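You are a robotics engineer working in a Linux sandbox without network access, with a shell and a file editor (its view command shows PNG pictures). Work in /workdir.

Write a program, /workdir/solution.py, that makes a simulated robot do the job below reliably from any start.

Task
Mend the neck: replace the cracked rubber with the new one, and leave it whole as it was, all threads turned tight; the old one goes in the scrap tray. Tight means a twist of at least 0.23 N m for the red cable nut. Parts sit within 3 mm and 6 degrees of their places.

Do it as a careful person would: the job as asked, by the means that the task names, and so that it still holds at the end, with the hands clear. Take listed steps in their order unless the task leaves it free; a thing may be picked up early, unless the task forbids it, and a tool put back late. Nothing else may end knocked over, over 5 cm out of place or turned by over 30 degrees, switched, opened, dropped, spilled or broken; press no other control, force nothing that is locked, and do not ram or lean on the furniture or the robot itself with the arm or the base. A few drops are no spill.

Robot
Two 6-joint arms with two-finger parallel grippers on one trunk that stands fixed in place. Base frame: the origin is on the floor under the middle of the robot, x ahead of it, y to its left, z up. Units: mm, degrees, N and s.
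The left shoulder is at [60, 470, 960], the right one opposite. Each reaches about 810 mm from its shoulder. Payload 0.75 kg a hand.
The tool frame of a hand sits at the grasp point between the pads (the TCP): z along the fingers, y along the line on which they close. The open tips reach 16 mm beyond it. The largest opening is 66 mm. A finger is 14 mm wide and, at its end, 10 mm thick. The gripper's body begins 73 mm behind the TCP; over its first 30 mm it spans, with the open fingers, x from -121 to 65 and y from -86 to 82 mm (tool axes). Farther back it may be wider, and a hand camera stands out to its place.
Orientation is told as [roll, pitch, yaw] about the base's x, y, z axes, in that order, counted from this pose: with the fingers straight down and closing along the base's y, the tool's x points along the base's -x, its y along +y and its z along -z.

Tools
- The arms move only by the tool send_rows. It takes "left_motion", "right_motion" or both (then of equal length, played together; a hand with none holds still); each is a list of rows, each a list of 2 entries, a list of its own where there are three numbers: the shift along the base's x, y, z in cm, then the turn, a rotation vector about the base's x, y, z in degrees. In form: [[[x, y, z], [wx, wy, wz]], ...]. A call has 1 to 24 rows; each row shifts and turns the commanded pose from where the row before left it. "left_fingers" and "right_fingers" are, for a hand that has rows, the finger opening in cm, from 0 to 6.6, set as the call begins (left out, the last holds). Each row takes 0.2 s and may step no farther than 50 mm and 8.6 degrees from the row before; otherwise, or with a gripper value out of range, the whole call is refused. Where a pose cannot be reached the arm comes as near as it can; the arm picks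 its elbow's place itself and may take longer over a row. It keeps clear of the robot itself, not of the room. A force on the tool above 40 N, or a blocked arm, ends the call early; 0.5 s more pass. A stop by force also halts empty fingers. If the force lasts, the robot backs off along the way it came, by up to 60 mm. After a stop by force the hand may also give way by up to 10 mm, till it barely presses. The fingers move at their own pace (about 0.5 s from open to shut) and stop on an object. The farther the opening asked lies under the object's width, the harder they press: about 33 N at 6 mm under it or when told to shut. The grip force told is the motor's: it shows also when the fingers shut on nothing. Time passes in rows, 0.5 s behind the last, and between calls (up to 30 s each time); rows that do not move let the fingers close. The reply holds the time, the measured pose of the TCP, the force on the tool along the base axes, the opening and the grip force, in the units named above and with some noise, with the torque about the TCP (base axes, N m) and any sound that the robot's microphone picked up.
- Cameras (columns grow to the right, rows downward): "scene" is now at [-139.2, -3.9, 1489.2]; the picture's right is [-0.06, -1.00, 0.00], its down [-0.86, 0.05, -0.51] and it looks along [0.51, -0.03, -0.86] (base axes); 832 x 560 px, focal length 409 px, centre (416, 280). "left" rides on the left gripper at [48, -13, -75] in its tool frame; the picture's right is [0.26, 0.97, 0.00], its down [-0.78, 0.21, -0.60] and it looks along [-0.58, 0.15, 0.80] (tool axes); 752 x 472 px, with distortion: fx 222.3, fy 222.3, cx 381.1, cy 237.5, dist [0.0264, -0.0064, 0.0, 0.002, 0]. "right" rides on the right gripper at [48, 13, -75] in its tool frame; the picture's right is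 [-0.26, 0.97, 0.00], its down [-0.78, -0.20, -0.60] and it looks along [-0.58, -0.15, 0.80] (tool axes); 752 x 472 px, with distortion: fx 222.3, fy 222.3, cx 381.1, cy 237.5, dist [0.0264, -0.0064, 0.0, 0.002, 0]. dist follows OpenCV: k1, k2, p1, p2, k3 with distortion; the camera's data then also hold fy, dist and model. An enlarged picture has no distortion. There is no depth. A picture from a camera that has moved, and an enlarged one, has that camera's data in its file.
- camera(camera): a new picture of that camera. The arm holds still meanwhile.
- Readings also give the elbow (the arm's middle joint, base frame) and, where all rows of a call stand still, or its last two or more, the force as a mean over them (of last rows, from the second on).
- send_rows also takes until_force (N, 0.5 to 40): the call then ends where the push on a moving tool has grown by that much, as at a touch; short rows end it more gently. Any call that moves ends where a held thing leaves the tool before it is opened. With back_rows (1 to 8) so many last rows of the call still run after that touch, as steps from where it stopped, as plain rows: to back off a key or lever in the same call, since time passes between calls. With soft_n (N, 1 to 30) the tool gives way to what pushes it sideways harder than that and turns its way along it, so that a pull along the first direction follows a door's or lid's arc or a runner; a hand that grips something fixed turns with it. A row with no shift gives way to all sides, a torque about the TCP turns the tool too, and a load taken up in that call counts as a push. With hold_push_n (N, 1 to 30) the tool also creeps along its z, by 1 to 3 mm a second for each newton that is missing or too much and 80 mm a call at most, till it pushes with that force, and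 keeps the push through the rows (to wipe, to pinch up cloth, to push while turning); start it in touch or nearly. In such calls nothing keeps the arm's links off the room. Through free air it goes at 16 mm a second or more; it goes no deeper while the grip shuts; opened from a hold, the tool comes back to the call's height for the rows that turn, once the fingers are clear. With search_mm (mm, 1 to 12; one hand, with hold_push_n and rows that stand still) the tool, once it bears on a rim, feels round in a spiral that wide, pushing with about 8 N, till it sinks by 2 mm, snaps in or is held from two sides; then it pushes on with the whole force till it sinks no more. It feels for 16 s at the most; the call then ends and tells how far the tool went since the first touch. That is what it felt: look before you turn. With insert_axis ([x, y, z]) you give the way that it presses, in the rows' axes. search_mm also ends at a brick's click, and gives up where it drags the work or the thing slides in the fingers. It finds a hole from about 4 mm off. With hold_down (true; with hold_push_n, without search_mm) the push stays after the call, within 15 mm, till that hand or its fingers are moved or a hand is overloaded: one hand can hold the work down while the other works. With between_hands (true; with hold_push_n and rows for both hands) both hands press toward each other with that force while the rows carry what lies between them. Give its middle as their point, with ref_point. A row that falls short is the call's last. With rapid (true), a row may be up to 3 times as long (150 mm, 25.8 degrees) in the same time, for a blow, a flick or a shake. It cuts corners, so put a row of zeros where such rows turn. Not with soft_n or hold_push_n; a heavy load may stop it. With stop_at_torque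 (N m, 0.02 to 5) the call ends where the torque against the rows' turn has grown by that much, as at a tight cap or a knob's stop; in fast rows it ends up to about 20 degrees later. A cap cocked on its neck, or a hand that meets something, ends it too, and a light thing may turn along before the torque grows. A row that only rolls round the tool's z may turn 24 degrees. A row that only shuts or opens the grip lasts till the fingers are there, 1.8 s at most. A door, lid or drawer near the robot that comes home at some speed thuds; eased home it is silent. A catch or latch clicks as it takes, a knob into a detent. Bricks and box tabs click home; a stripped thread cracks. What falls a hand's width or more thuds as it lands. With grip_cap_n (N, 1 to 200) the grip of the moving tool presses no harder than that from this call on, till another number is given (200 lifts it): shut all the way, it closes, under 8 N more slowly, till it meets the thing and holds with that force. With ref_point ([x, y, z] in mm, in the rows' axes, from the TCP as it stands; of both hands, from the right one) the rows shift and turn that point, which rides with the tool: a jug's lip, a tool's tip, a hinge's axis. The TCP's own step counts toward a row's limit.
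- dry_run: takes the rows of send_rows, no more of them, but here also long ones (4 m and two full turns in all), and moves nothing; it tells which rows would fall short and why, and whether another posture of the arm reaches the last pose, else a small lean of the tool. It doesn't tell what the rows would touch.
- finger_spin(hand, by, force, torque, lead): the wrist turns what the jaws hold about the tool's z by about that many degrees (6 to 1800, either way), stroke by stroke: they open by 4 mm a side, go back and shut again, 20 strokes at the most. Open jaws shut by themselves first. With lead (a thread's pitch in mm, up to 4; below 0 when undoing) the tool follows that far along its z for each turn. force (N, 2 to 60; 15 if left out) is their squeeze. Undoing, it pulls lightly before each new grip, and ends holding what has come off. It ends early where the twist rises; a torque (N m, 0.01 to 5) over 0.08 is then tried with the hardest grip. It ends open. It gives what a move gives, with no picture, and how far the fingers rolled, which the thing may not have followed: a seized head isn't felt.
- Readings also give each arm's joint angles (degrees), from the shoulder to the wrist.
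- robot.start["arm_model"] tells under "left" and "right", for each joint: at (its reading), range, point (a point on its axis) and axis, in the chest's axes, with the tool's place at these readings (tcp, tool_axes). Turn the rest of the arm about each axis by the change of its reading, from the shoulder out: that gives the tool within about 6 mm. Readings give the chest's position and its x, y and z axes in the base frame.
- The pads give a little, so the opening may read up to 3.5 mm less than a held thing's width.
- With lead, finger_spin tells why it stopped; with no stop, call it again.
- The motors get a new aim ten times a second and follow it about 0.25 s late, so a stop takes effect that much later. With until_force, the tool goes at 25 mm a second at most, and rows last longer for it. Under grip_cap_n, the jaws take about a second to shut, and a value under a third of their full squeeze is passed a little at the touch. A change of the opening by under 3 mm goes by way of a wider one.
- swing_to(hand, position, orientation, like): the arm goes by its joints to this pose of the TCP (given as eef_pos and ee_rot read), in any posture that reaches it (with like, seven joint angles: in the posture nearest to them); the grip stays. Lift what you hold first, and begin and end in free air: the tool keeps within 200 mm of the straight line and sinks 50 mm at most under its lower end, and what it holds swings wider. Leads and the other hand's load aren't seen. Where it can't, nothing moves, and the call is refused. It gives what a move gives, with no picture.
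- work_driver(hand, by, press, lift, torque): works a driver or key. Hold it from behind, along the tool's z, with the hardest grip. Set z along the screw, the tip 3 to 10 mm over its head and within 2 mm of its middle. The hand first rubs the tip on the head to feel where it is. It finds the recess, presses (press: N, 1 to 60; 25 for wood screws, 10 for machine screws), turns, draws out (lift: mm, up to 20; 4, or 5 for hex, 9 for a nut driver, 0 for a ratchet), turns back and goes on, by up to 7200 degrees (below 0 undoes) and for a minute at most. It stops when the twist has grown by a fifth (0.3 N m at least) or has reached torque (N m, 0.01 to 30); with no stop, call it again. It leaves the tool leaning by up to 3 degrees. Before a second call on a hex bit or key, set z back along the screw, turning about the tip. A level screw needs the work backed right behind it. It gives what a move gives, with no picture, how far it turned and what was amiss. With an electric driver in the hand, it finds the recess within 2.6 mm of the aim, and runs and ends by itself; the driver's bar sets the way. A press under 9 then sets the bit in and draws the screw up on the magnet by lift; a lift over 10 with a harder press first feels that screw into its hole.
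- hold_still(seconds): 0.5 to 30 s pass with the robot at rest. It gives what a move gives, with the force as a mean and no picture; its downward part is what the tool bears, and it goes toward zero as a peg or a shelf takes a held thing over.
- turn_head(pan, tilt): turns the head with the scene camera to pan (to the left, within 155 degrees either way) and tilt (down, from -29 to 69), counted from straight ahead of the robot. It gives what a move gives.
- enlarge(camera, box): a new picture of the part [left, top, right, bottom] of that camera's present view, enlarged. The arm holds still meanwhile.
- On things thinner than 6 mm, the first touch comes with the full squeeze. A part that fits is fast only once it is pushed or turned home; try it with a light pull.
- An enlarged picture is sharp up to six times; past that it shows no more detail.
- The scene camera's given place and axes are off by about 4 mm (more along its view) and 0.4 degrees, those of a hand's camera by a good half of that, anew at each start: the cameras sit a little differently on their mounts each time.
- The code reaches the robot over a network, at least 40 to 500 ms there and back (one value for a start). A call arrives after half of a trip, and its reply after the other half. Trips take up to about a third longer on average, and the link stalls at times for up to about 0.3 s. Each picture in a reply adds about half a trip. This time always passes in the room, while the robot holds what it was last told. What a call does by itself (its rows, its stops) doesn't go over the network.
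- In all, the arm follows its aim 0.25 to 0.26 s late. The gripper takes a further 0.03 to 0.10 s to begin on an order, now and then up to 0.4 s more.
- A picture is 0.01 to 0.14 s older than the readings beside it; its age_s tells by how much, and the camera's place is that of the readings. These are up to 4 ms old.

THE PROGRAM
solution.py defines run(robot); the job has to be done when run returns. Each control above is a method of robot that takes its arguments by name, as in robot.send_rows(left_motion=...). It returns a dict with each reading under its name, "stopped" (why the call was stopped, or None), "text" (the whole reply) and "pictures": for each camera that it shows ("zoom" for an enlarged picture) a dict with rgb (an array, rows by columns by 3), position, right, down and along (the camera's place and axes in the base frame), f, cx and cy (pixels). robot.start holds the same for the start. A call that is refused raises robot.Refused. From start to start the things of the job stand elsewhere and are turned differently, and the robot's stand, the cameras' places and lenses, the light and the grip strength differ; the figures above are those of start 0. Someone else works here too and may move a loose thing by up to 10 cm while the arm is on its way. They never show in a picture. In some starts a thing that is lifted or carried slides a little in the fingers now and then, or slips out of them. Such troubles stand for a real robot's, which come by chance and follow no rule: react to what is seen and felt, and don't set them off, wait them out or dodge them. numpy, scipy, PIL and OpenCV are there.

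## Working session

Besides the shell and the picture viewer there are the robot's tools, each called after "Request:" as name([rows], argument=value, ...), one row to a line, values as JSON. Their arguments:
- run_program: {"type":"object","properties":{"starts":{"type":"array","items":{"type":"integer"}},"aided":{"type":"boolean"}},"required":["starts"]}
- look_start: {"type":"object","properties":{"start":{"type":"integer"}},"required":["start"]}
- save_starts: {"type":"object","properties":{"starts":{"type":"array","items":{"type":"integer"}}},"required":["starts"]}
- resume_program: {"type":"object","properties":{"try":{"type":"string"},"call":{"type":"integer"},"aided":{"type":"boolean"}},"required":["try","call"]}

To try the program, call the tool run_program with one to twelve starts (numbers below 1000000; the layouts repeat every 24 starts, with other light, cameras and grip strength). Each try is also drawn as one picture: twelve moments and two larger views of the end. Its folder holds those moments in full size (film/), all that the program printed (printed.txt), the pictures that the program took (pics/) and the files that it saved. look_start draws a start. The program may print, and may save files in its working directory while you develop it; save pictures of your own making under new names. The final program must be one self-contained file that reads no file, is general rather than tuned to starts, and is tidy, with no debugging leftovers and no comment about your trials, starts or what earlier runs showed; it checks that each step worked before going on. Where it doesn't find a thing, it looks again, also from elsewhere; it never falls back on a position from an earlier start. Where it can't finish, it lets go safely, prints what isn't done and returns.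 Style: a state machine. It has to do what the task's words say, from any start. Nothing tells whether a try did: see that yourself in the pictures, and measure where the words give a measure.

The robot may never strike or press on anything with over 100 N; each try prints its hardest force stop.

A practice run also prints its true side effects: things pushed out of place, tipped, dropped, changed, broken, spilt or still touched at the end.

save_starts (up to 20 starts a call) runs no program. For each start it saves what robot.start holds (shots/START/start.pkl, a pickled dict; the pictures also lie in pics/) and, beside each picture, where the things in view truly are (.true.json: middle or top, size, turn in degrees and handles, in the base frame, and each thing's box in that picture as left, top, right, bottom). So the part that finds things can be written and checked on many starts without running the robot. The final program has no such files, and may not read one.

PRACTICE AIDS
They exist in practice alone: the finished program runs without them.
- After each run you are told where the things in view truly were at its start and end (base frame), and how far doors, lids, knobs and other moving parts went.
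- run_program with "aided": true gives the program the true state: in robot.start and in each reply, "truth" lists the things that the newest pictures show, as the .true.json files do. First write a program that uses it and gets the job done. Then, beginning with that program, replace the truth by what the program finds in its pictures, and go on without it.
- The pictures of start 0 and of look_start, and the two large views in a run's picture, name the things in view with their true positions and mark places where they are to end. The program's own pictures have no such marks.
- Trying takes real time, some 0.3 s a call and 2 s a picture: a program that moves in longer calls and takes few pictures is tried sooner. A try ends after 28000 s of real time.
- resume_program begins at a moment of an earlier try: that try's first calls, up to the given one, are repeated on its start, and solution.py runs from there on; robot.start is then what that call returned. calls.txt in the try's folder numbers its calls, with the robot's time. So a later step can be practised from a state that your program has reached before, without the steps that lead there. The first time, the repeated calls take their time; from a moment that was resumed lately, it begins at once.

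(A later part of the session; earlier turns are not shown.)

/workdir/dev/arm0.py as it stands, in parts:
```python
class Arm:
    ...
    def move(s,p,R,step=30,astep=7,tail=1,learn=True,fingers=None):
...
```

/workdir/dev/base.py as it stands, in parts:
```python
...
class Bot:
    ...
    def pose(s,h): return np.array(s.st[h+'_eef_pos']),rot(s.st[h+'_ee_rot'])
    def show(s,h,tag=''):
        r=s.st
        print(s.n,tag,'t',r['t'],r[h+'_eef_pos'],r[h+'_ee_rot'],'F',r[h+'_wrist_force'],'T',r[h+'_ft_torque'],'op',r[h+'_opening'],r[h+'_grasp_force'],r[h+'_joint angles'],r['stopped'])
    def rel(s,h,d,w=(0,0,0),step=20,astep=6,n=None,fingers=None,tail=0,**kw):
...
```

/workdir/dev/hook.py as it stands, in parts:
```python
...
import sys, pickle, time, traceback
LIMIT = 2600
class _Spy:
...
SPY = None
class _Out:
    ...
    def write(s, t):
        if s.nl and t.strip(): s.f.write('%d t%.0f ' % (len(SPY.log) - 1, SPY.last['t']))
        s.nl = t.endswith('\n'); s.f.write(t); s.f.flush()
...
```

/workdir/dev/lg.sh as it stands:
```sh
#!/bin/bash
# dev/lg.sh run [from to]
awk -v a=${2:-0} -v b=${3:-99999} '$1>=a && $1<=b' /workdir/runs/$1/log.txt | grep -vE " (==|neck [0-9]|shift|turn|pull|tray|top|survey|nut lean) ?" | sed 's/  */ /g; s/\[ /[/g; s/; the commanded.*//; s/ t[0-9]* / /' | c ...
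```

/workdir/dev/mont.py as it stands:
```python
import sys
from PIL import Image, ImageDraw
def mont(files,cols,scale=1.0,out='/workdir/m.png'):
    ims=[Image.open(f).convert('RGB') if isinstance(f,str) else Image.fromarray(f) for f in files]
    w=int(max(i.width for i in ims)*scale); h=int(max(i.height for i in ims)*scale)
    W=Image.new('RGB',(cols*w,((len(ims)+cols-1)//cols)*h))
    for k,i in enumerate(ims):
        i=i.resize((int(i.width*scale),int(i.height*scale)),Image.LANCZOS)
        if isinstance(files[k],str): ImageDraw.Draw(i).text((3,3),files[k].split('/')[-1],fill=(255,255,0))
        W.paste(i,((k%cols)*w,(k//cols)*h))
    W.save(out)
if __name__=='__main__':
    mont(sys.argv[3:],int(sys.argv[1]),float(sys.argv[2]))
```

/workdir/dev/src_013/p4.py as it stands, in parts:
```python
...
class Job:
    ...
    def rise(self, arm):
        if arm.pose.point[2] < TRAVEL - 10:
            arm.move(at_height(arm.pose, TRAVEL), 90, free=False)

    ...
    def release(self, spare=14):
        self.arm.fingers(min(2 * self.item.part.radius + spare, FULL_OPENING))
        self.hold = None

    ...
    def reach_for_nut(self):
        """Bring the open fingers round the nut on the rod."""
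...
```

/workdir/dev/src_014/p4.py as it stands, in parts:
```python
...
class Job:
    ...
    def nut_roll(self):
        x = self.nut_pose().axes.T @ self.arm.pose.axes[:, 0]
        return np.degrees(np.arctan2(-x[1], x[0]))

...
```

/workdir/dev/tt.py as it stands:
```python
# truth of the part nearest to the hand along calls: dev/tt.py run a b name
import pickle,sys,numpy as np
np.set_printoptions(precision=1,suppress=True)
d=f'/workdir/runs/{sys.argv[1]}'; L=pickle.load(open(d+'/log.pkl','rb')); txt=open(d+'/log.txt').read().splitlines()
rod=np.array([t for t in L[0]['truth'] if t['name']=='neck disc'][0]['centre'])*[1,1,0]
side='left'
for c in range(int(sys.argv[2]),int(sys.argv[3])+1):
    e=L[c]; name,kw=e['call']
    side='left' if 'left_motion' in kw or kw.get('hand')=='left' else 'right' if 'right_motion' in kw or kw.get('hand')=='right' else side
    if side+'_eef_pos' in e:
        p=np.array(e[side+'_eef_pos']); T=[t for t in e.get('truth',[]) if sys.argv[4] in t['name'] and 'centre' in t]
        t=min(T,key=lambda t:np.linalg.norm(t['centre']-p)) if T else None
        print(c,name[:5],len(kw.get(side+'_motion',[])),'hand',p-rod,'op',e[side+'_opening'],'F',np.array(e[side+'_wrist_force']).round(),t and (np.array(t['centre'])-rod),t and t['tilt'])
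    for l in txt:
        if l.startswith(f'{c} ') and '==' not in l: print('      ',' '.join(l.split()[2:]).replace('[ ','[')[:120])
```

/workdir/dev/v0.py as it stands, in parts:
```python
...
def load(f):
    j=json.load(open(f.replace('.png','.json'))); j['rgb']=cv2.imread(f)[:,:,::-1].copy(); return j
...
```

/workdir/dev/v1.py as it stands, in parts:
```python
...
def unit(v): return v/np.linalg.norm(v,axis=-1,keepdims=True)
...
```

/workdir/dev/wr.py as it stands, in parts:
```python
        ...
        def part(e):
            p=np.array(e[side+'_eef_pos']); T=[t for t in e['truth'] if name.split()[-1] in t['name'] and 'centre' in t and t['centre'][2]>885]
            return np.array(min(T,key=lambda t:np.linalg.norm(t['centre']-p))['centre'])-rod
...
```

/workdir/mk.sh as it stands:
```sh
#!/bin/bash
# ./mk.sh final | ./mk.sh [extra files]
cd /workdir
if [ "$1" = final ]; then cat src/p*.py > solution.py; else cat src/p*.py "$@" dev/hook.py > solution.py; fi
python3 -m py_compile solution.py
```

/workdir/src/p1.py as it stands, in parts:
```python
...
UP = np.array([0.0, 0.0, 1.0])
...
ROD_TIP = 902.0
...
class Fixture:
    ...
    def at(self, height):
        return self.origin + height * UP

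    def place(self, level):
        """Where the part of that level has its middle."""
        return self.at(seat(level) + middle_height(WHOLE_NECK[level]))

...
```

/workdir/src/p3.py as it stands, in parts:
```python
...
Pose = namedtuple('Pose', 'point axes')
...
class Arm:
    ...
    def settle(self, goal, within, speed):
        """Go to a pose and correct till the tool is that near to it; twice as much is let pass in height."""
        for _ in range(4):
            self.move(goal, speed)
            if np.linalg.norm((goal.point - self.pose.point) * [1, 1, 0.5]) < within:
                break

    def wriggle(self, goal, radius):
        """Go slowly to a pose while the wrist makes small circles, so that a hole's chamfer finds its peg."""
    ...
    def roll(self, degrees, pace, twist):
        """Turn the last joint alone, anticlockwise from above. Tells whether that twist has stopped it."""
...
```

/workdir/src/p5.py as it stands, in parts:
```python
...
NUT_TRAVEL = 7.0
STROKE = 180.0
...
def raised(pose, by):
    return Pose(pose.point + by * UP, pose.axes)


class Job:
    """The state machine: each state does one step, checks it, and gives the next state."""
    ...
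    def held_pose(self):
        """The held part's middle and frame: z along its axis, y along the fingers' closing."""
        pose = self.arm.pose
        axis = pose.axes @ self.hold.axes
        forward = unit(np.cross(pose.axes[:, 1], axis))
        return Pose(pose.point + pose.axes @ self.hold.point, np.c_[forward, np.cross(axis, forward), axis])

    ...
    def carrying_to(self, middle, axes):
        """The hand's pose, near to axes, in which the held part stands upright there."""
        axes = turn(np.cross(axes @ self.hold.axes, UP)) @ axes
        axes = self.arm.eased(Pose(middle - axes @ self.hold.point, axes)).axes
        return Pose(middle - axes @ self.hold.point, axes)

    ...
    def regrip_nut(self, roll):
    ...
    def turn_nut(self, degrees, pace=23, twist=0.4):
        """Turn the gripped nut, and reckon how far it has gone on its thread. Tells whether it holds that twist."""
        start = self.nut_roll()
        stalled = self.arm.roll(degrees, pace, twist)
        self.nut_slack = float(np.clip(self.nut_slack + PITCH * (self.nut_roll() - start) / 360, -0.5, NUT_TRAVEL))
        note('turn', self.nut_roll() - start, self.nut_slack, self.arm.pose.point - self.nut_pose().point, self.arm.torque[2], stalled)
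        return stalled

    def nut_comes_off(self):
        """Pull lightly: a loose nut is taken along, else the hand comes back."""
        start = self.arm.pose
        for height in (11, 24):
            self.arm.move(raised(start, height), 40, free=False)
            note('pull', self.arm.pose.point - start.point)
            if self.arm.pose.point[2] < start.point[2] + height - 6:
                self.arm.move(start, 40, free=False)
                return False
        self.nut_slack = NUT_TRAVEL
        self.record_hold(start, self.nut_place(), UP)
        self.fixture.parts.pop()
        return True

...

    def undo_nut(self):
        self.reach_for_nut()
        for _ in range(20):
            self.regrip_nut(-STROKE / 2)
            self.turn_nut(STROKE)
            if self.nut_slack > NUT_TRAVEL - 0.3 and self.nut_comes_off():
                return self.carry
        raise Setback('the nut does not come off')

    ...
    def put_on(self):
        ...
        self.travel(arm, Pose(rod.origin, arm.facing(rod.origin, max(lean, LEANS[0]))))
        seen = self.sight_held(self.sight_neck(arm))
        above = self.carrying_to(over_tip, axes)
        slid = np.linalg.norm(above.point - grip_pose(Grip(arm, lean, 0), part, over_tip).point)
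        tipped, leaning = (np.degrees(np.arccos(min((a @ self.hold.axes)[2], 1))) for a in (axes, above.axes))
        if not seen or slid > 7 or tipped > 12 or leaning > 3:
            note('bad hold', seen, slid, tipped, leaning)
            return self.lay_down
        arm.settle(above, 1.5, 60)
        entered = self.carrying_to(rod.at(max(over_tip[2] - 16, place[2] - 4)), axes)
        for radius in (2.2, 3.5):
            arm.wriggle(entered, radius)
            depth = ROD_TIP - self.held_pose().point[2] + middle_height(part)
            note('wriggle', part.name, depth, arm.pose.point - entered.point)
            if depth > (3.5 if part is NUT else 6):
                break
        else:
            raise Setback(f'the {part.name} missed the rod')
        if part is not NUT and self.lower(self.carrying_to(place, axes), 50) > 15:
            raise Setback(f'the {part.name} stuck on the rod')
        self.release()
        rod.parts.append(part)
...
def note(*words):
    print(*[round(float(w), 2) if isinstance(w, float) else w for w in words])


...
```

```bash
cd /workdir && python3 - <<'E'
s=open('src/p5.py').read()
old=s[s.index("        arm.settle(above, 1.5, 60)\n"):s.index("            depth = ROD_TIP - self.held_pose()")]
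new='''        # An arm that presses down yields away from its shoulder, so it first aims a little short of the rod.
        short = 1.2 * unit((arm.chain.shoulder - rod.origin) * [1, 1, 0])
        arm.settle(Pose(above.point + short, above.axes), 1.5, 60)
        entered = rod.at(max(over_tip[2] - 16, place[2] - 4))
        for aim in (entered + short, entered - 3 * UP):
            arm.wriggle(self.carrying_to(aim, axes), 1.2)
'''
s=s.replace(old,new).replace("note('wriggle', part.name, depth, arm.pose.point - entered.point)","note('wriggle', part.name, depth, self.held_pose().point - aim)")
open('src/p5.py','w').write(s)
E
grep -E " (turn|pull|top|Setback) " runs/022_start36/log.txt | head -60 | cut -c1-90; python3 dev/tt.py 022_start36 60 150 nut | grep -E "^[0-9]+ send_ [0-9]+ " | awk 'NR%4==0' | cut -c1-110
```

```text
22 t32 top cable nut [-0.1  0.1  0.1] 0.99 1.0
28 t42 turn 179.69 0.77 [-0.3 -1.2 -0.4] -0.02 False
32 t50 turn 179.42 1.39 [-0.8 -1.8  0.2] -0.08 False
36 t56 turn 179.75 2.01 [-0.3 -1.1 -1.1] -0.04 False
40 t64 turn 179.59 2.64 [-0.9 -1.7 -0.3] -0.02 False
44 t71 turn 179.85 3.26 [-0.1 -0.9 -2.2] -0.01 False
48 t78 turn 179.62 3.88 [-0.2 -1.3 -1.1] -0.05 False
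53 t88 turn 179.7 4.51 [-0.1 -1.2 -0.8] -0.03 False
57 t94 turn 179.83 5.13 [ 0.3 -1.  -0.9] -0.03 False
61 t103 turn 179.6 5.76 [-0.1 -1.1  1.1] -0.05 False
65 t110 turn 179.52 6.38 [-0.2 -1.2 -1.6] -0.02 False
69 t118 turn 179.68 7.0 [ 0.1 -1.2 -0.1] -0.08 False
70 t120 pull [-0.4 -0.   0.6]
75 t129 turn 179.42 7.0 [-0.6 -1.6 -0.7] -0.06 False
76 t131 pull [-0.3 -0.1  0.7]
81 t140 turn 180.05 7.0 [ 0.1 -1.6  0.8] 0.01 False
82 t142 pull [-0.6  0.4  4.8]
87 t150 turn 179.67 7.0 [ 0.1 -1.5  0.8] -0.06 False
88 t152 pull [ 0.7 -0.8  7.4]
89 t153 pull [ 0.5 -0.6 16.6]
94 t162 turn 179.9 7.0 [ 0.3 -0.9 -0.6] 0.02 False
95 t164 pull [-0.4  0.3  6.1]
96 t166 pull [-0.3  0.1 17.8]
101 t175 turn 50.36 7.0 [ 0.1 -1.1  0.5] 0.0 True
103 t178 pull [-0.4  0.   0.2]
108 t186 turn 95.64 7.0 [-0.8 -0.3  0.2] 0.02 True
110 t189 pull [-0.5  0.3  0.9]
115 t196 turn 49.68 7.0 [ 0.  -1.   0.2] 0.01 True
117 t199 pull [-0.3  0.4  1.2]
122 t206 turn 51.72 7.0 [ 0.2 -1.4  0.7] 0.02 True
124 t208 pull [-0.4  0.1  0.5]
129 t216 turn 53.69 7.0 [ 0.3 -1.7  0.7] 0.07 True
131 t218 pull [-0.5  0.1  1.2]
132 t220 Setback in undo_nut: the nut does not come off
138 t229 top cable nut [-0.   0.1 -0. ] 1.0 1.0
142 t233 top cable nut [-0.1 -0.  -0. ] 0.88 1.0
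150 t246 turn 179.6 7.0 [-0.9 -0.8  0.2] 0.04 False
151 t248 pull [-0.5  0.   5.6]
152 t250 pull [-0.6  0.8 17.4]
157 t259 turn 179.48 7.0 [-1.8 -2.  -0.9] -0.02 False
158 t260 pull [-0.6  0.5  6.8]
159 t262 pull [-0.  -0.2 19. ]
171 t286 top bushing [-0.2  0.1  0.6] 0.93 1.0
186 t312 top head plate [-0.1  0.   0.4] 0.92 0.92
200 t338 top rubber [ 0.1 -0.1 -0.5] 1.0 0.92
214 t365 top neck disc [-0.1  0.1 -0.2] 0.96 0.97
228 t392 top cracked rubber [0.  0.1 0.3] 0.89 0.94
259 t456 top rubber [ 0.2  0.2 -0.4] 0.97 0.94
279 t494 top neck disc [-0.  -0.   0.2] 0.98 0.94
299 t532 top rubber [ 0.2 -0.1 -0.5] 0.99 0.94
321 t573 top head plate [-0.3 -0.2  0.5] 0.96 0.92
341 t609 top bushing [-0.1  0.1  0.4] 1.0 1.0
360 t649 top cable nut [-0.6  0.6 -0.2] 0.91 1.0
364 t652 top cable nut [-0.5  0.6 -0.2] 0.9 1.0
372 t666 turn -179.43 6.14 [-1.5 -0.9  0.4] 0.03 False
377 t675 turn -179.26 5.52 [-1.3 -0.8 -0.4] 0.04 False
382 t683 turn -179.35 4.89 [-1.  -0.4 -0.5] 0.01 False
383 t685 pull [-0.2 -0.1  2.3]
388 t693 turn -179.06 4.27 [-1.2 -0.7  0.1] 0.02 False
392 t700 turn -179.87 3.65 [-1.2 -0.6  0.2] 0.03 False
63 send_ 11 hand [  1.9   5.8 909.5] op 43.4 F [-0.  1.  0.] [  0.   0. 903.] 0
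67 send_ 11 hand [  2.3   5.1 911.5] op 43.4 F [-1.  1. -1.] [  0.   0. 903.] 0
71 send_ 4 hand [  2.5   4.1 912.3] op 28.7 F [ 2. -1.  6.] [  0.   0. 904.] 0
75 send_ 8 hand [  1.8   3.6 911.4] op 28.7 F [ 2. -2.  4.] [  0.   0. 904.] 0
79 send_ 11 hand [  2.1   5.4 913. ] op 43.5 F [-2.  1. -0.] [  0.   0. 904.] 0
83 send_ 4 hand [  2.6   3.7 912.7] op 28.2 F [-1.  2.  4.] [  0.   0. 905.] 1
87 send_ 8 hand [  2.5   3.7 912.8] op 28.6 F [ 2. -2.  5.] [  0.   0. 905.] 1
91 send_ 1 hand [  2.3   3.7 913.6] op 43.2 F [-0.  0.  0.] [  0.   0. 904.] 0
95 send_ 5 hand [  2.2   4.7 917.6] op 28.3 F [-0.  0. -1.] [  0.   1. 912.] 1
99 send_ 11 hand [  2.7   5.2 912.6] op 43.5 F [ 2. -2. -0.] [  0.   0. 904.] 0
104 send_ 4 hand [  2.6   4.3 912.6] op 28.9 F [ 2. -1.  7.] [  0.   0. 904.] 0
108 send_ 8 hand [  1.6   4.9 912.3] op 28.9 F [ 1. -1.  2.] [  0.   0. 904.] 0
113 send_ 8 hand [  2.    5.2 911.8] op 43.9 F [ 1. -0. -1.] [  0.   0. 904.] 0
118 send_ 4 hand [  2.5   4.7 913.4] op 28.9 F [-1.  1.  4.] [  0.   0. 904.] 0
122 send_ 8 hand [  2.6   3.9 912.8] op 28.5 F [ 1. -0.  2.] [  0.   0. 904.] 0
127 send_ 6 hand [  2.    4.9 913.1] op 43.7 F [1. 1. 1.] [  0.   0. 904.] 0
132 send_ 4 hand [  2.6   3.7 913.9] op 28.4 F [-3.  4. -1.] [  0.   0. 904.] 0
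137 send_ 1 hand [  2.4   6.2 938.3] op 65.6 F [-0.  1. -2.] [  0.   0. 904.] 0
144 send_ 4 hand [  1.9   6.4 931.5] op 43.5 F [-2.  2. -1.] [  0.   0. 904.] 0
148 send_ 7 hand [  3.    4.9 912.2] op 43.5 F [ 1.  0. -0.] [  0.   0. 904.] 0
```

```bash
cd /workdir && dev/lg.sh 022_start29 200 232; python3 dev/tt.py 022_start29 203 216 rubber | grep send
```

```text
202 fetch rubber [330.1 165.8 748. ] [0. 0. 57.] left (12, -15) 1.8
207 fit [330.1 165.8 748. ] 0.0
207 loose [321.9 149.6 764. ] [-52.5 22.3 0.6] [0.2]
208 spot rubber [220.9 147.8 740. ] 0.34
209 fit [219.3 146.9 748.2] 0.03
209 loose [216.3 139.8 763.4] [42.8 -37.7 0.1] [2.94]
209 Setback in fetch: the rubber is out of reach
217 spot rubber [271.1 214.3 740. ] 0.97
218 fit [274.3 215.7 747.6] 1.0
218 loose [274.3 215.7 747.7] [0.3 -0.3 57. ] [3.45]
218 fetch rubber [274.3 215.7 747.6] [0. 0. 57.] left (17, -105) 17.6
224 fit [276.4 217. 747.2] 0.96
224 loose [276.7 217. 747.5] [-1.6 -0.2 57. ] [3.28]
227 pick rubber [2.8 -0. 11.4] 16.93 46.7
231 held rubber [3.3 0.1 0.2] [-0.4 0.3 57. ] 2.57
204 send_ 10 hand [-146.6   42.3  953.5] op 65.9 F [ 2. -1.  0.] [  0.   0. 830.] 0
205 send_ 1 hand [-147.2   41.6  953.5] op 62.0 F [-0.  0. -0.] [  0.   0. 830.] 0
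206 send_ 11 hand [-144.3   43.3  812.8] op 62.0 F [ 2. -2. -1.] [-204.   90.  748.] 0
210 send_ 1 hand [-144.5   43.7  812.8] op 62.0 F [ 1. -0. -1.] [-204.   90.  748.] 0
211 send_ 13 hand [-149.3   40.6  949.2] op 62.0 F [-0.  1. -1.] [  0.   0. 830.] 0
213 send_ 15 hand [  0.8   7.8 941.5] op 62.0 F [-2.  2. -0.] [  0.   0. 830.] 0
214 send_ 1 hand [  0.9   7.9 941.6] op 66.1 F [ 2. -1.  0.] [  0.   0. 830.] 0
216 send_ 16 hand [-234.8  266.6 1086. ] op 66.1 F [-2.  1. -1.] [-204.   90.  748.] 0
```

```bash
cd /workdir && for d in runs/02[12]_start*; do echo -n "${d:5} "; grep -E " pull |== tighten" $d/log.txt | sed 's/.*== tighten/ T/; s/.* \(-\?[0-9.]*\) *\]/\1/' | tr '\n' ' '; echo; done
```

```text
021_start26 3.3 8.7  8.1 22.5  T 2.8 
021_start28 3.3 7.3 20.7  T 2.9 
021_start30 1.7 0.3 4.7 15.2 23.9  T 0.5 
021_start31  9.6 26.2  T 2.7 
021_start33 11.9 14.1 15.3 18.1  T 0.5 
021_start35 1.5 10.2 18.7  T 4.4 
021_start37 0.2 7.8 18.8  T 0.3 
021_start38 0.3 15.2 21.5  T 0.1 
021_start41 2.2 1.8 9.3 22.5  T 3.2 
021_start42 9.7 18.7  T 0.7 
021_start44 1.3 10.6 25.6  T 3.4 
021_start46  19.4  T 0.4 
022_start24  7.8 20.6  T 2.7 
022_start25 0.1 0.1 8.6 20.8  T  
022_start27 0.1 0.2 12.1 22.7  T 0.5 
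022_start29 2.2  22.9  T 3.5 
022_start32 1.2 8.9 20.8  T 2.1 
022_start34 2.3 7.2 20.5  T 1.1 
022_start36 0.6 0.7 4.8 7.4 16.6 6.1 17.8 0.2 0.9 1.2 0.5 1.2 5.6 17.4 6.8   T 2.3 
022_start39 0.7 2.6 8.6 20.9  T 1.8 
022_start40 2.5 12.1 25.1  T 3.4 
022_start43 0.5 8.7 20.7  T 2.3 
022_start45 1.4 8.3 20.5  T 1.5 
022_start47 2.1 1.5 9.7 22.7  T 1.9 
```

```bash
cd /workdir && python3 - <<'E'
import pickle,numpy as np
np.set_printoptions(precision=2,suppress=True)
L=pickle.load(open('runs/022_start36/log.pkl','rb'))
for c in list(range(93,112))+list(range(126,135))+list(range(148,153)):
    e=L[c]; t=[t for t in e.get('truth',[]) if 'nut' in t['name']]
    print(c,e['call'][0][:5],len(e['call'][1].get('left_motion',[])),e.get('left_eef_pos'),e.get('left_ee_rot'),e.get('left_opening'),e.get('left_ft_torque'),t and (t[0]['centre'][2],t[0]['yaw'],t[0]['tilt']),(e.get('stopped') or '')[:60], e['text'][e['text'].find('sound'):][:40] if 'sound' in e.get('text','') else '')
E
```

```text
93 send_ 1 [437.3, 127.9, 910.7] [-1.7, 0.7, -135.2] 28.3 [-0.05, -0.05, 0.01] (905.0, -99.0, 0)  
94 send_ 8 [437.6, 127.4, 911.5] [1.6, -0.6, 44.7] 28.3 [0.0, 0.08, 0.02] (905.0, 81.0, 0)  
95 send_ 5 [437.2, 127.7, 917.6] [2.1, -0.6, 44.8] 28.3 [-0.02, -0.04, -0.01] (912.0, 81.0, 1)  
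96 send_ 6 [437.3, 127.5, 929.3] [2.2, -0.6, 44.8] 28.3 [-0.07, -0.06, 0.0] (923.0, 81.0, 1)  
97 send_ 6 [438.2, 126.6, 915.6] [1.4, -0.6, 44.8] 28.3 [0.13, 0.11, -0.03] (910.0, 81.0, 0)  
98 send_ 1 [438.1, 126.7, 915.6] [1.4, -0.6, 44.8] 43.5 [0.08, 0.08, -0.01] (904.0, 81.0, 0)  
99 send_ 11 [437.7, 128.2, 912.6] [-1.6, 0.8, -135.2] 43.5 [0.01, 0.03, -0.03] (904.0, 81.0, 0)  
100 send_ 1 [437.8, 128.1, 912.6] [-1.6, 0.8, -135.2] 28.5 [0.22, 0.26, -0.03] (904.0, 81.0, 0)  
101 send_ 8 [437.5, 127.2, 912.6] [-0.3, 1.6, -85.0] 28.9 [0.06, 0.1, 0.0] (904.0, 76.0, 0) stopped in row 3 (left hand): the torque grew by the amount  
102 swing 0 [437.5, 127.2, 912.6] [-0.3, 1.6, -85.0] 28.9 [-0.04, -0.05, 0.04] (904.0, 76.0, 0)  
103 send_ 5 [437.1, 127.2, 912.9] [-0.6, 1.9, -85.1] 28.9 [-0.12, -0.15, -0.01] (904.0, 76.0, 0)  
104 send_ 4 [437.6, 127.3, 912.6] [-0.4, 1.7, -85.0] 28.9 [0.11, 0.29, -0.02] (904.0, 76.0, 0)  
105 send_ 1 [437.5, 127.3, 912.6] [-0.4, 1.7, -85.0] 43.7 [0.06, 0.06, -0.02] (904.0, 76.0, 0)  
106 send_ 6 [437.0, 127.7, 912.4] [-1.7, 0.7, -135.5] 43.7 [-0.01, 0.01, 0.01] (904.0, 76.0, 0)  
107 send_ 1 [437.3, 127.4, 912.4] [-1.6, 0.7, -135.6] 28.8 [0.1, 0.17, 0.01] (904.0, 76.0, 0)  
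108 send_ 8 [436.6, 127.9, 912.3] [1.0, 1.7, -39.9] 28.9 [0.09, 0.05, 0.02] (904.0, 78.0, 0) stopped in row 5 (left hand): the torque grew by the amount  
109 swing 0 [436.6, 127.9, 912.3] [1.0, 1.7, -39.9] 28.9 [0.03, -0.05, 0.02] (904.0, 78.0, 0)  
110 send_ 5 [436.1, 128.2, 913.2] [1.0, 2.0, -40.1] 28.9 [0.0, 0.08, 0.0] (904.0, 78.0, 0)  
111 send_ 4 [436.4, 128.2, 913.0] [1.0, 1.8, -39.9] 28.9 [-0.03, -0.08, -0.03] (904.0, 78.0, 0)  
126 send_ 1 [437.5, 127.1, 913.1] [-0.3, 1.5, -83.9] 43.7 [0.01, 0.01, 0.03] (904.0, 75.0, 0)  
127 send_ 6 [437.0, 127.9, 913.1] [-1.7, 0.7, -135.5] 43.7 [0.07, 0.08, 0.05] (904.0, 75.0, 0)  
128 send_ 1 [437.4, 127.6, 913.0] [-1.5, 0.7, -135.5] 28.6 [0.23, 0.23, -0.04] (904.0, 75.0, 0)  
129 send_ 8 [437.7, 126.6, 912.7] [-0.2, 1.4, -81.9] 28.5 [-0.08, 0.2, 0.07] (904.0, 70.0, 0) stopped in row 4 (left hand): the torque grew by the amount  
130 swing 0 [437.7, 126.5, 912.7] [-0.2, 1.4, -81.9] 28.5 [0.03, 0.16, 0.04] (904.0, 70.0, 0)  
131 send_ 5 [437.2, 126.7, 913.9] [-0.4, 1.6, -81.8] 28.4 [0.06, 0.09, 0.03] (904.0, 69.0, 0)  
132 send_ 4 [437.6, 126.7, 913.9] [-0.4, 1.6, -81.8] 28.4 [0.01, 0.18, 0.02] (904.0, 69.0, 0)  
133 send_ 1 [437.5, 126.7, 913.8] [-0.4, 1.6, -81.8] 43.4 [0.08, 0.08, 0.0] (904.0, 69.0, 0)  
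134 send_ 6 [437.8, 126.9, 936.0] [-0.7, 2.0, -81.7] 43.4 [-0.01, -0.03, -0.02] (904.0, 69.0, 0)  
148 send_ 7 [438.0, 127.9, 912.2] [-1.7, 0.7, -135.4] 43.5 [0.03, 0.02, 0.05] (904.0, 69.0, 0)  
149 send_ 1 [438.0, 127.9, 912.2] [-1.7, 0.7, -135.4] 28.9 [0.13, 0.11, 0.0] (904.0, 69.0, 0)  
150 send_ 8 [436.9, 127.6, 912.5] [1.8, -0.6, 44.1] 28.9 [0.01, 0.0, 0.04] (905.0, -112.0, 1)  
151 send_ 5 [436.5, 127.6, 918.1] [2.2, -0.6, 44.2] 28.9 [0.04, 0.07, 0.02] (910.0, -111.0, 1)  
152 send_ 6 [436.5, 128.3, 930.0] [2.6, -0.6, 44.2] 28.9 [-0.09, -0.05, -0.04] (922.0, -111.0, 1)  
```

```bash
cd /workdir && for d in runs/01[3-9]_start* runs/02[0-5]_start*; do [ -f $d/log.txt ] && awk -v d=${d:5} '$3=="turn" && $NF=="True" && $5>0.8 {print d,$0}' $d/log.txt; done | cut -c1-100 | head -30; grep -l "thread has not\|does not get tight\|nut does not sit" runs/*/log.txt
```

```text
018_start6 136 t221 turn 46.74 6.8 [1.  0.1 0.2] 0.02 True
020_start8 79 t154 turn 13.5 7.0 [-0.4 -2.8  0.7] 0.02 True
022_start36 101 t175 turn 50.36 7.0 [ 0.1 -1.1  0.5] 0.0 True
022_start36 108 t186 turn 95.64 7.0 [-0.8 -0.3  0.2] 0.02 True
022_start36 115 t196 turn 49.68 7.0 [ 0.  -1.   0.2] 0.01 True
022_start36 122 t206 turn 51.72 7.0 [ 0.2 -1.4  0.7] 0.02 True
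022_start36 129 t216 turn 53.69 7.0 [ 0.3 -1.7  0.7] 0.07 True
023_start27 89 t153 turn 52.95 7.0 [-0.8 -1.2  0.1] 0.06 True
023_start27 96 t163 turn 52.26 7.0 [-0.9 -0.8 -0.7] 0.04 True
023_start34 98 t168 turn 53.57 6.96 [ 0.7 -0.2 -2. ] 0.04 True
023_start34 105 t177 turn 57.57 7.0 [ 0.7  0.3 -1.1] 0.0 True
024_start25 403 t904 turn 55.37 6.94 [-0.4 -0.2 -3.4] 0.01 True
024_start25 410 t914 turn 53.62 7.0 [-0.5 -0.2  0.5] 0.03 True
024_start25 417 t924 turn 57.26 7.0 [-0.6 -0.2  2.2] 0.03 True
024_start25 665 t1471 turn 34.28 6.51 [-0.3 -0.1 -0.1] 0.05 True
024_start25 700 t1529 turn 58.17 6.86 [-0.4 -0.4 -2.1] 0.06 True
024_start34 203 t403 turn 16.02 6.69 [-0.7 -1.7 -0.3] 0.02 True
024_start34 238 t467 turn 38.42 6.79 [0.6 0.  1.1] 0.03 True
024_start34 665 t1500 turn 15.49 6.59 [-0.3 -0.6  0. ] 0.0 True
024_start34 693 t1546 turn 34.84 6.63 [-0.6 -6.5 -0.4] 0.01 True
024_start34 698 t1552 turn 34.3 6.75 [ 0.4 -0.9  0.1] 0.0 True
024_start34 705 t1561 turn 37.63 6.88 [ 0.5 -0.7  0.3] -0.01 True
024_start43 96 t191 turn 54.23 7.0 [ 0.1 -0.4  0.1] 0.01 True
024_start43 104 t205 turn 56.44 7.0 [ 0.1 -0.2 -0. ] 0.05 True
024_start43 218 t488 turn 32.23 6.7 [ 0.1 -0.6 -0.9] 0.05 True
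024_start43 279 t620 turn 33.89 6.69 [ 0.1  0.2 -0.1] -0.02 True
024_start43 464 t1069 turn 56.11 7.0 [ 0.1  0.  -0.1] 0.01 True
024_start43 513 t1174 turn 61.07 6.71 [ 0.7 -1.1 -2. ] 0.03 True
024_start43 520 t1186 turn 61.4 6.92 [0.3 0.1 0.1] 0.05 True
024_start43 527 t1198 turn 61.6 7.0 [ 0.6 -0.9 -0.4] 0.09 True
runs/013_start3/log.txt
runs/014_start13/log.txt
```

```bash
cd /workdir && python3 - <<'E'
import pickle,numpy as np
np.set_printoptions(precision=2,suppress=True)
for d,a,b in (('024_start25',403,428),('023_start27',89,106),('024_start43',513,538),('024_start34',693,716),('024_start34',203,208)):
    L=pickle.load(open(f'runs/{d}/log.pkl','rb')); txt=open(f'runs/{d}/log.txt').read().splitlines(); print(d)
    for l in txt:
        c=int(l.split()[0])
        if a<=c<=b and (' turn ' in l or ' pull ' in l):
            e=L[c]; f=lambda e:[(t['centre'][2],t['yaw']) for t in e.get('truth',[]) if 'nut' in t['name']]
            print('  ',' '.join(l.split()[:1]+l.split()[2:])[:52].ljust(52),f(L[c-1]),f(e),'F before',L[c-1].get('left_wrist_force'))
E
```

```text
024_start25
   403 turn 55.37 6.94 [-0.4 -0.2 -3.4] 0.01 True       [(904.0, -10.0)] [(904.0, -12.0)] F before [4.4, -4.0, 2.9]
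   405 pull [-0.4 0.6 3.1]                              [(904.0, -12.0)] [(904.0, -12.0)] F before [5.3, -5.5, 4.4]
   410 turn 53.62 7.0 [-0.5 -0.2 0.5] 0.03 True         [(904.0, -12.0)] [(904.0, -15.0)] F before [3.2, -3.7, 2.1]
   412 pull [-0.3 0.9 2.9]                              [(904.0, -15.0)] [(904.0, -15.0)] F before [-3.3, 2.8, -1.8]
   417 turn 57.26 7.0 [-0.6 -0.2 2.2] 0.03 True         [(904.0, -15.0)] [(904.0, -18.0)] F before [-2.0, 2.0, -0.4]
   419 pull [-0.5 0.4 1.6]                              [(904.0, -18.0)] [(904.0, -19.0)] F before [-2.5, 2.4, 0.3]
   424 turn 179.61 7.0 [-1. -0.5 1.6] 0.0 False         [(904.0, -19.0)] [(905.0, 160.0)] F before [3.1, -4.1, 0.4]
   425 pull [ 0.1 -0.7 8.9]                             [(905.0, 160.0)] [(913.0, 160.0)] F before [1.5, -0.9, -0.4]
   426 pull [-0.3 -0.1 20.5]                            [(913.0, 160.0)] [(925.0, 161.0)] F before [2.2, -2.9, -0.4]Traceback (most recent call last):
  File "<stdin>", line 6, in <module>
ValueError: invalid literal for int() with base 10: 'File'
```

```bash
cd /workdir && python3 - <<'E'
s=open('src/p5.py').read()
s=s.replace('''        for height in (11, 24):
            self.arm.move(raised(start, height), 40, free=False)
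            note('pull', self.arm.pose.point - start.point)
            if self.arm.pose.point[2] < start.point[2] + height - 6:
''','''        for height in (11, 24):
            self.arm.move(raised(start, height), 40, free=False)
            note('pull', self.arm.pose.point - start.point)
            if self.arm.pose.point[2] < start.point[2] + height / 2:
''')
s=s.replace('''            self.turn_nut(STROKE)
            if self.nut_slack > NUT_TRAVEL - 0.3 and self.nut_comes_off():
                return self.carry
''','''            if self.turn_nut(STROKE):
                self.regrip_nut(0)
                self.turn_nut(-STROKE / 4)
            elif self.nut_slack > NUT_TRAVEL - 0.3 and self.nut_comes_off():
                return self.carry
''').replace('''    def undo_nut(self):
''','''    def undo_nut(self):
        """Turn the nut up stroke by stroke till it comes off; where it sticks, ease it back a little first."""
''')
open('src/p5.py','w').write(s)
import pickle,glob,numpy as np
for d in sorted(glob.glob('runs/02[12]_start*')):
    L=pickle.load(open(d+'/log.pkl','rb')); txt=open(d+'/log.txt').read().splitlines()
    T=[l for l in txt if ' turn ' in l]
    f=lambda e:[t['yaw'] for t in e.get('truth',[]) if 'nut' in t['name']][0]
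    w=lambda a:(a+180)%360-180
    k=[i for i,l in enumerate(T) if float(l.split()[3])<0]
    tot=0; out=''
    for i in k:
        c=int(T[i].split()[0]); dy=-((f(L[c-1])-f(L[c])+60)%360-60); tot+=dy
        side='left' if 'left_motion' in L[c]['call'][1] else 'right'
        if i>=k[-3]: out+=' | hand %5.0f nut %5.0f tq %.2f'%(float(T[i].split()[3]),dy,L[c][side+'_ft_torque'][2])
    print(d[5:],'total',tot,out,'grip',L[c][side+'_grasp_force'])
E
```

```text
021_start26 total -2255.0  | hand  -179 nut  -179 tq 0.10 | hand  -103 nut   -94 tq -0.20 | hand   -10 nut    -6 tq -0.07 grip 33.1
021_start28 total -2258.0  | hand  -179 nut  -179 tq 0.12 | hand  -126 nut  -104 tq -0.21 | hand   -16 nut    -3 tq -0.03 grip 32.9
021_start30 total -2277.0  | hand  -179 nut  -179 tq 0.11 | hand  -144 nut  -120 tq -0.19 | hand    -8 nut    -4 tq -0.09 grip 33.4
021_start31 total -2283.0  | hand  -179 nut  -179 tq 0.16 | hand  -136 nut  -129 tq -0.23 | hand    -6 nut    -3 tq -0.18 grip 32.8
021_start33 total -2258.0  | hand  -179 nut  -179 tq 0.12 | hand  -103 nut   -95 tq -0.20 | hand   -10 nut    -4 tq -0.05 grip 32.9
021_start35 total -2262.0  | hand  -179 nut  -178 tq 0.13 | hand  -130 nut  -111 tq -0.16 | hand    -6 nut    -3 tq -0.21 grip 33.3
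021_start37 total -2278.0  | hand  -179 nut  -179 tq 0.11 | hand  -125 nut  -116 tq -0.18 | hand   -13 nut    -5 tq -0.08 grip 33.3
021_start38 total -2280.0  | hand  -179 nut  -179 tq 0.12 | hand  -129 nut  -119 tq -0.20 | hand   -17 nut    -6 tq -0.18 grip 32.1
021_start41 total -2244.0  | hand  -178 nut  -178 tq 0.16 | hand   -91 nut   -83 tq -0.19 | hand   -17 nut    -5 tq -0.24 grip 33.0
021_start42 total -2259.0  | hand  -179 nut  -179 tq 0.11 | hand  -113 nut  -102 tq -0.18 | hand   -18 nut    -5 tq -0.14 grip 33.3
021_start44 total -2290.0  | hand  -179 nut  -178 tq 0.13 | hand  -147 nut  -134 tq -0.18 | hand   -10 nut    -6 tq -0.05 grip 32.8
021_start46 total -2261.0  | hand  -179 nut  -178 tq 0.13 | hand  -107 nut   -96 tq -0.17 | hand   -13 nut    -5 tq -0.07 grip 33.2
022_start24 total -2264.0  | hand  -179 nut  -179 tq 0.15 | hand  -114 nut  -106 tq -0.19 | hand   -18 nut    -5 tq -0.12 grip 31.8
022_start25 total -2310.0  | hand  -179 nut  -179 tq 0.10 | hand  -156 nut  -146 tq -0.22 | hand   -17 nut    -7 tq -0.07 grip 33.2
022_start27 total -2285.0  | hand  -178 nut  -178 tq 0.15 | hand  -131 nut  -123 tq -0.22 | hand   -13 nut    -4 tq -0.05 grip 33.1
022_start29 total -2230.0  | hand  -178 nut  -179 tq 0.14 | hand   -82 nut   -71 tq -0.14 | hand    -7 nut    -6 tq -0.05 grip 33.3
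022_start32 total -2265.0  | hand  -179 nut  -178 tq 0.09 | hand  -118 nut  -106 tq -0.20 | hand   -23 nut    -6 tq -0.16 grip 32.8
022_start34 total -2265.0  | hand  -180 nut  -180 tq 0.12 | hand  -120 nut  -111 tq -0.21 | hand    -6 nut    -4 tq -0.15 grip 32.9
022_start36 total -2252.0  | hand  -179 nut  -178 tq 0.13 | hand  -112 nut   -97 tq -0.17 | hand   -21 nut    -4 tq -0.06 grip 33.0
022_start39 total -2264.0  | hand  -179 nut  -179 tq 0.14 | hand  -117 nut  -108 tq -0.20 | hand    -6 nut    -4 tq -0.13 grip 33.1
022_start40 total -2268.0  | hand  -179 nut  -180 tq 0.12 | hand  -134 nut  -112 tq -0.18 | hand    -6 nut    -4 tq -0.22 grip 32.9
022_start43 total -2254.0  | hand  -179 nut  -179 tq 0.15 | hand  -109 nut   -93 tq -0.21 | hand   -10 nut    -9 tq -0.11 grip 32.8
022_start45 total -2272.0  | hand  -179 nut  -178 tq 0.14 | hand  -129 nut  -113 tq -0.25 | hand   -12 nut   -11 tq -0.11 grip 33.5
022_start47 total -2246.0  | hand  -178 nut  -179 tq 0.12 | hand   -97 nut   -88 tq -0.20 | hand    -5 nut    -5 tq -0.08 grip 33.0
```

```bash
cd /workdir && cat dev/x_post.py; ls runs | tr '\n' ' ' | cut -c1-1500; sed -n 1,200p dev/x_grem.py | head -70
```

```text
def run(robot):
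    import random
    global note
    rnd = random.Random(int(abs(robot.start['left_eef_pos'][0]) * 10))
    note = lambda *a: None
    job = Job(robot); state = job.survey
    while state != job.undo_nut: state = state()
    b = job.bench; item = job.item = b.new; job.scrapped = True; job.due = lambda i: True
    job.fetch(); arm = job.arm; o = job.fixture.origin
    job.travel(arm, Pose(o, arm.facing(o, 12))); job.sight_held(job.sight_neck(arm))
    print('MARK', len(SPY.log) - 1, arm.side, arm.shift.tolist(), arm.swing.tolist(), job.hold.point.tolist(), job.hold.axes.tolist(), o.tolist())
    n = 0
    while n < 55:
        p = o + [rnd.uniform(-170, 170), rnd.uniform(-230, 230), rnd.choice([800, 800, 800, 945])]
        lean, yaw = rnd.choice([-28, -28, 0, 12, 12, 28, 40, 50, 50]), rnd.choice([0, rnd.uniform(-90, 90), rnd.uniform(-165, 165)])
        pose = Pose(p, arm.facing(p, lean, yaw))
        low = raised(pose, -35)
        if not b.workable(arm, low, item) or b.finger_room(low, item) < 25 or b.distance(low.point + HAND @ low.axes.T).min() < 30: continue
        try:
            job.travel(arm, pose); arm.move(pose, 130); n += 1
            print('POSE', len(SPY.log) - 1, lean, round(yaw))
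        except Setback as e:
            print('Setback', e)
            if 'left the tool' in str(e): break
    job.rise(arm)
003_start0 004_start0 005_start0 006_start0 007_start13 007_start14 007_start2 007_start7 008_start0 008_start4 009_start0 010_start0 011_start0 012_start0 013_start13 013_start3 013_start4 013_start7 014_start13 014_start17 014_start7 015_start0 015_start14 015_start2 015_start20 015_start3 015_start9 016_start1 016_start11 016_start16 016_start20 016_start3 016_start5 018_start11 018_start20 018_start6 018_start8 019_start1 019_start11 019_start16 019_start3 020_start11 020_start17 020_start2 020_start20 020_start8 020_start9 021_start26 021_start28 021_start30 021_start31 021_start33 021_start35 021_start37 021_start38 021_start41 021_start42 021_start44 021_start46 022_start24 022_start25 022_start27 022_start29 022_start32 022_start34 022_start36 022_start39 022_start40 022_start43 022_start45 022_start47 023_start25 023_start27 023_start34 023_start35 024_start25 024_start27 024_start34 024_start43 025_start25 025_start27 025_start34 025_start35 

# ---- dev gremlin: deliberate drops to exercise the recovery
import random
QUOTA = {'cable nut': 1, 'bushing': 1, 'head plate': 1, 'rubber': 1, 'neck disc': 1}
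CHANCE, STOP_AT = 1.0, 5
class G: job = None; rows = None; rnd = None; quota = dict(QUOTA)
_init = Job.__init__
def _i(self, robot):
    _init(self, robot); G.job = self; G.quota = dict(QUOTA); G.rows = None
    G.rnd = random.Random(int(abs(robot.start['left_eef_pos'][0]) * 10 + robot.start['right_eef_pos'][2] * 100))
Job.__init__ = _i
_carry = Job.carry
def carry(self):
    name = self.item.part.name
    if G.quota.get(name, 0) > 0 and abs(self.held_lean() - 12) < 20 and G.rnd.random() < CHANCE:
        G.quota[name] -= 1; G.rows = G.rnd.randint(1, 8)
    return _carry(self)
Job.carry = carry
_plan = Job.plan
def plan(self):
    state = _plan(self); G.rows = None
    if STOP_AT and len(self.fixture.parts) <= STOP_AT and state == self.take_off: print('test over'); return None
    return state
Job.plan = plan
_send = Arm.send
def send(self, aims, rapid=False, **o):
    if G.rows is None or not G.job.hold: return _send(self, aims, rapid, **o)
    if G.rows >= len(aims) - 3: G.rows = max(G.rows - (len(aims) - 3), 1); return _send(self, aims, rapid, **o)
    k, G.rows = G.rows, None
    _send(self, aims[:k], rapid, **o)
    print('GREMLIN', G.job.item.part.name, (self.pose.point - G.job.fixture.origin).round())
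    try: _send(self, aims[k:k + 2], rapid, **{self.side + '_fingers': min(6.6, G.job.item.part.radius / 5 + 0.6)})
    except Setback: pass
    self.fingers(0); self.aim = None
    raise Setback('the held thing left the tool')
Arm.send = send
_look = Bench.measure
def measure(self, view, item, near):
    seen = _look(self, view, item, near)
    if item.astray:
        d = dict(view.__dict__); d['image'] = d['image'].astype(np.float16)
        T = SPY.last.get('truth') or []; T = T['things'] if isinstance(T, dict) else T
        T = [t for t in T if item.part.name in t['name'] and 'centre' in t]
        o = self.fixture.origin; off = o - [385 + 50 * round((o[0] - 385) / 50), 23 + 50 * round((o[1] - 23) / 50), 0]
        t = min(T, key=lambda t: np.linalg.norm(np.array(t['centre']) + off - near)) if T else None
        pickle.dump((d, t, self.fixture.origin, self.fixture.axes, len(self.fixture.parts), near), open(f'tumble_{len(SPY.log) - 1}.pkl', 'wb'))
        print('TRUTH', 'head' if view.eye[2] > 1300 else 'hand', t and (seen.middle - off - t['centre'], t['tilt']), round(float(np.degrees(np.arccos(seen.axis[2])))), round(float(seen.rating), 2))
    return seen
Bench.measure = measure
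```

```bash
cd /workdir && grep -nE " top (head|neck disc|rubber|bushing|cracked)" runs/022_start32/log.txt | head -5; cd runs/022_start32; python3 ../../dev/mont.py 2 0.8 $(for c in $(grep -E " top (head|neck disc|rubber|cracked)" log.txt | head -4 | cut -d' ' -f1); do ls fit_$(printf %04d $c)_*.jpg | tail -1; done); ls m.png ../../m.png -la
```

```text
40:91 t157 top bushing [-0.4  0.3  1.2] 0.95 1.0
50:105 t182 top head plate [-0.1  0.   0.4] 0.87 0.92
60:120 t209 top rubber [ 0.2 -0.2 -0.8] 0.99 0.94
70:134 t235 top neck disc [-0.2  0.1  0.2] 0.98 0.94
80:148 t262 top cracked rubber [-0.1 -0.   0.2] 0.77 0.92
-rw-r--r-- 1 agent agent 896147 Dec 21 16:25 ../../m.pngls: cannot access 'm.png': No such file or directory
```

View /workdir/m.png

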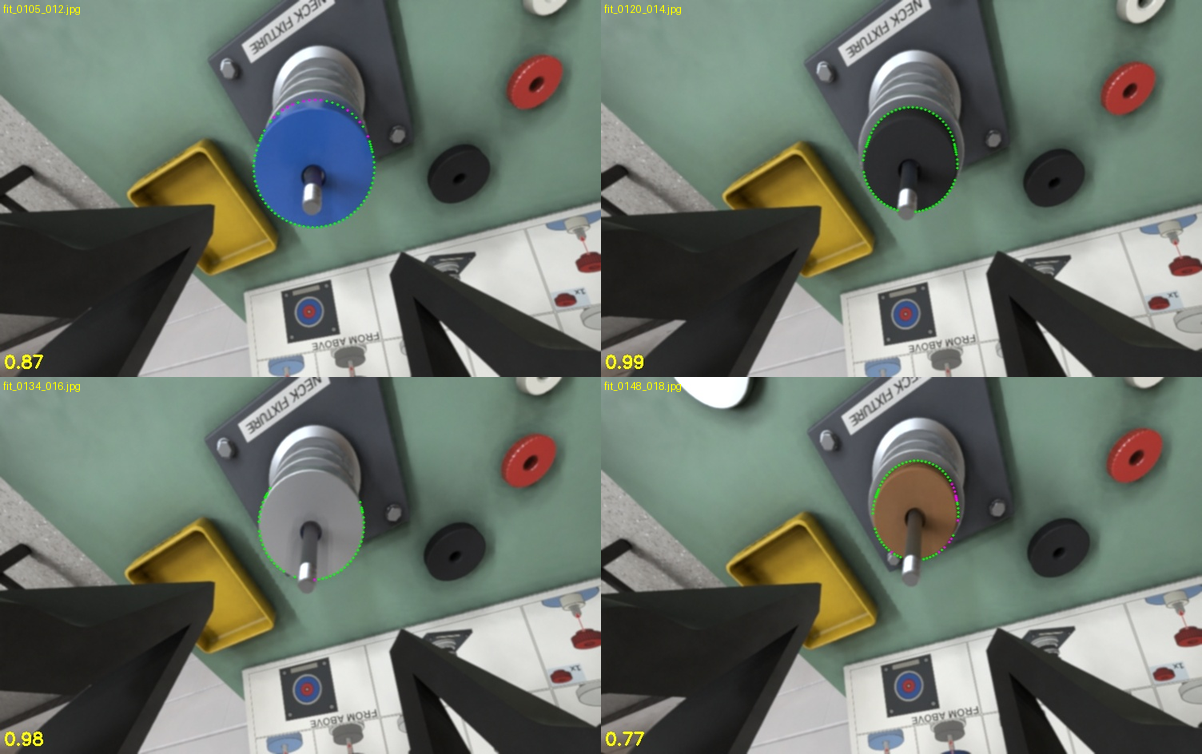

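```bash
cd /workdir && cat > dev/x_tq.py <<'E'

# ---- after the job: how tight is the nut?
_check = Job.check
def check(self):
    _check(self)
    yaw = lambda: [t['yaw'] for t in SPY.last['truth'] if 'nut' in t['name']]
    self.reach_for_nut()
    for degrees, twist in ((-60, 0.8), (25, 0.12), (25, 0.18), (25, 0.23), (25, 0.28), (25, 0.35)):
        self.regrip_nut(0); a, r = yaw(), self.nut_roll()
        stalled = self.arm.roll(degrees, 1 if degrees > 0 else 3, twist)
        print('PROBE', twist, stalled, round(self.nut_roll() - r), a, yaw(), self.arm.torque[2])
    self.release(); self.rise(self.arm)
Job.check = check
E
sed -i 's/^LIMIT = 2600/LIMIT = 2200/' dev/hook.py; ./mk.sh dev/x_tq.py
```

```text
(no output)
```

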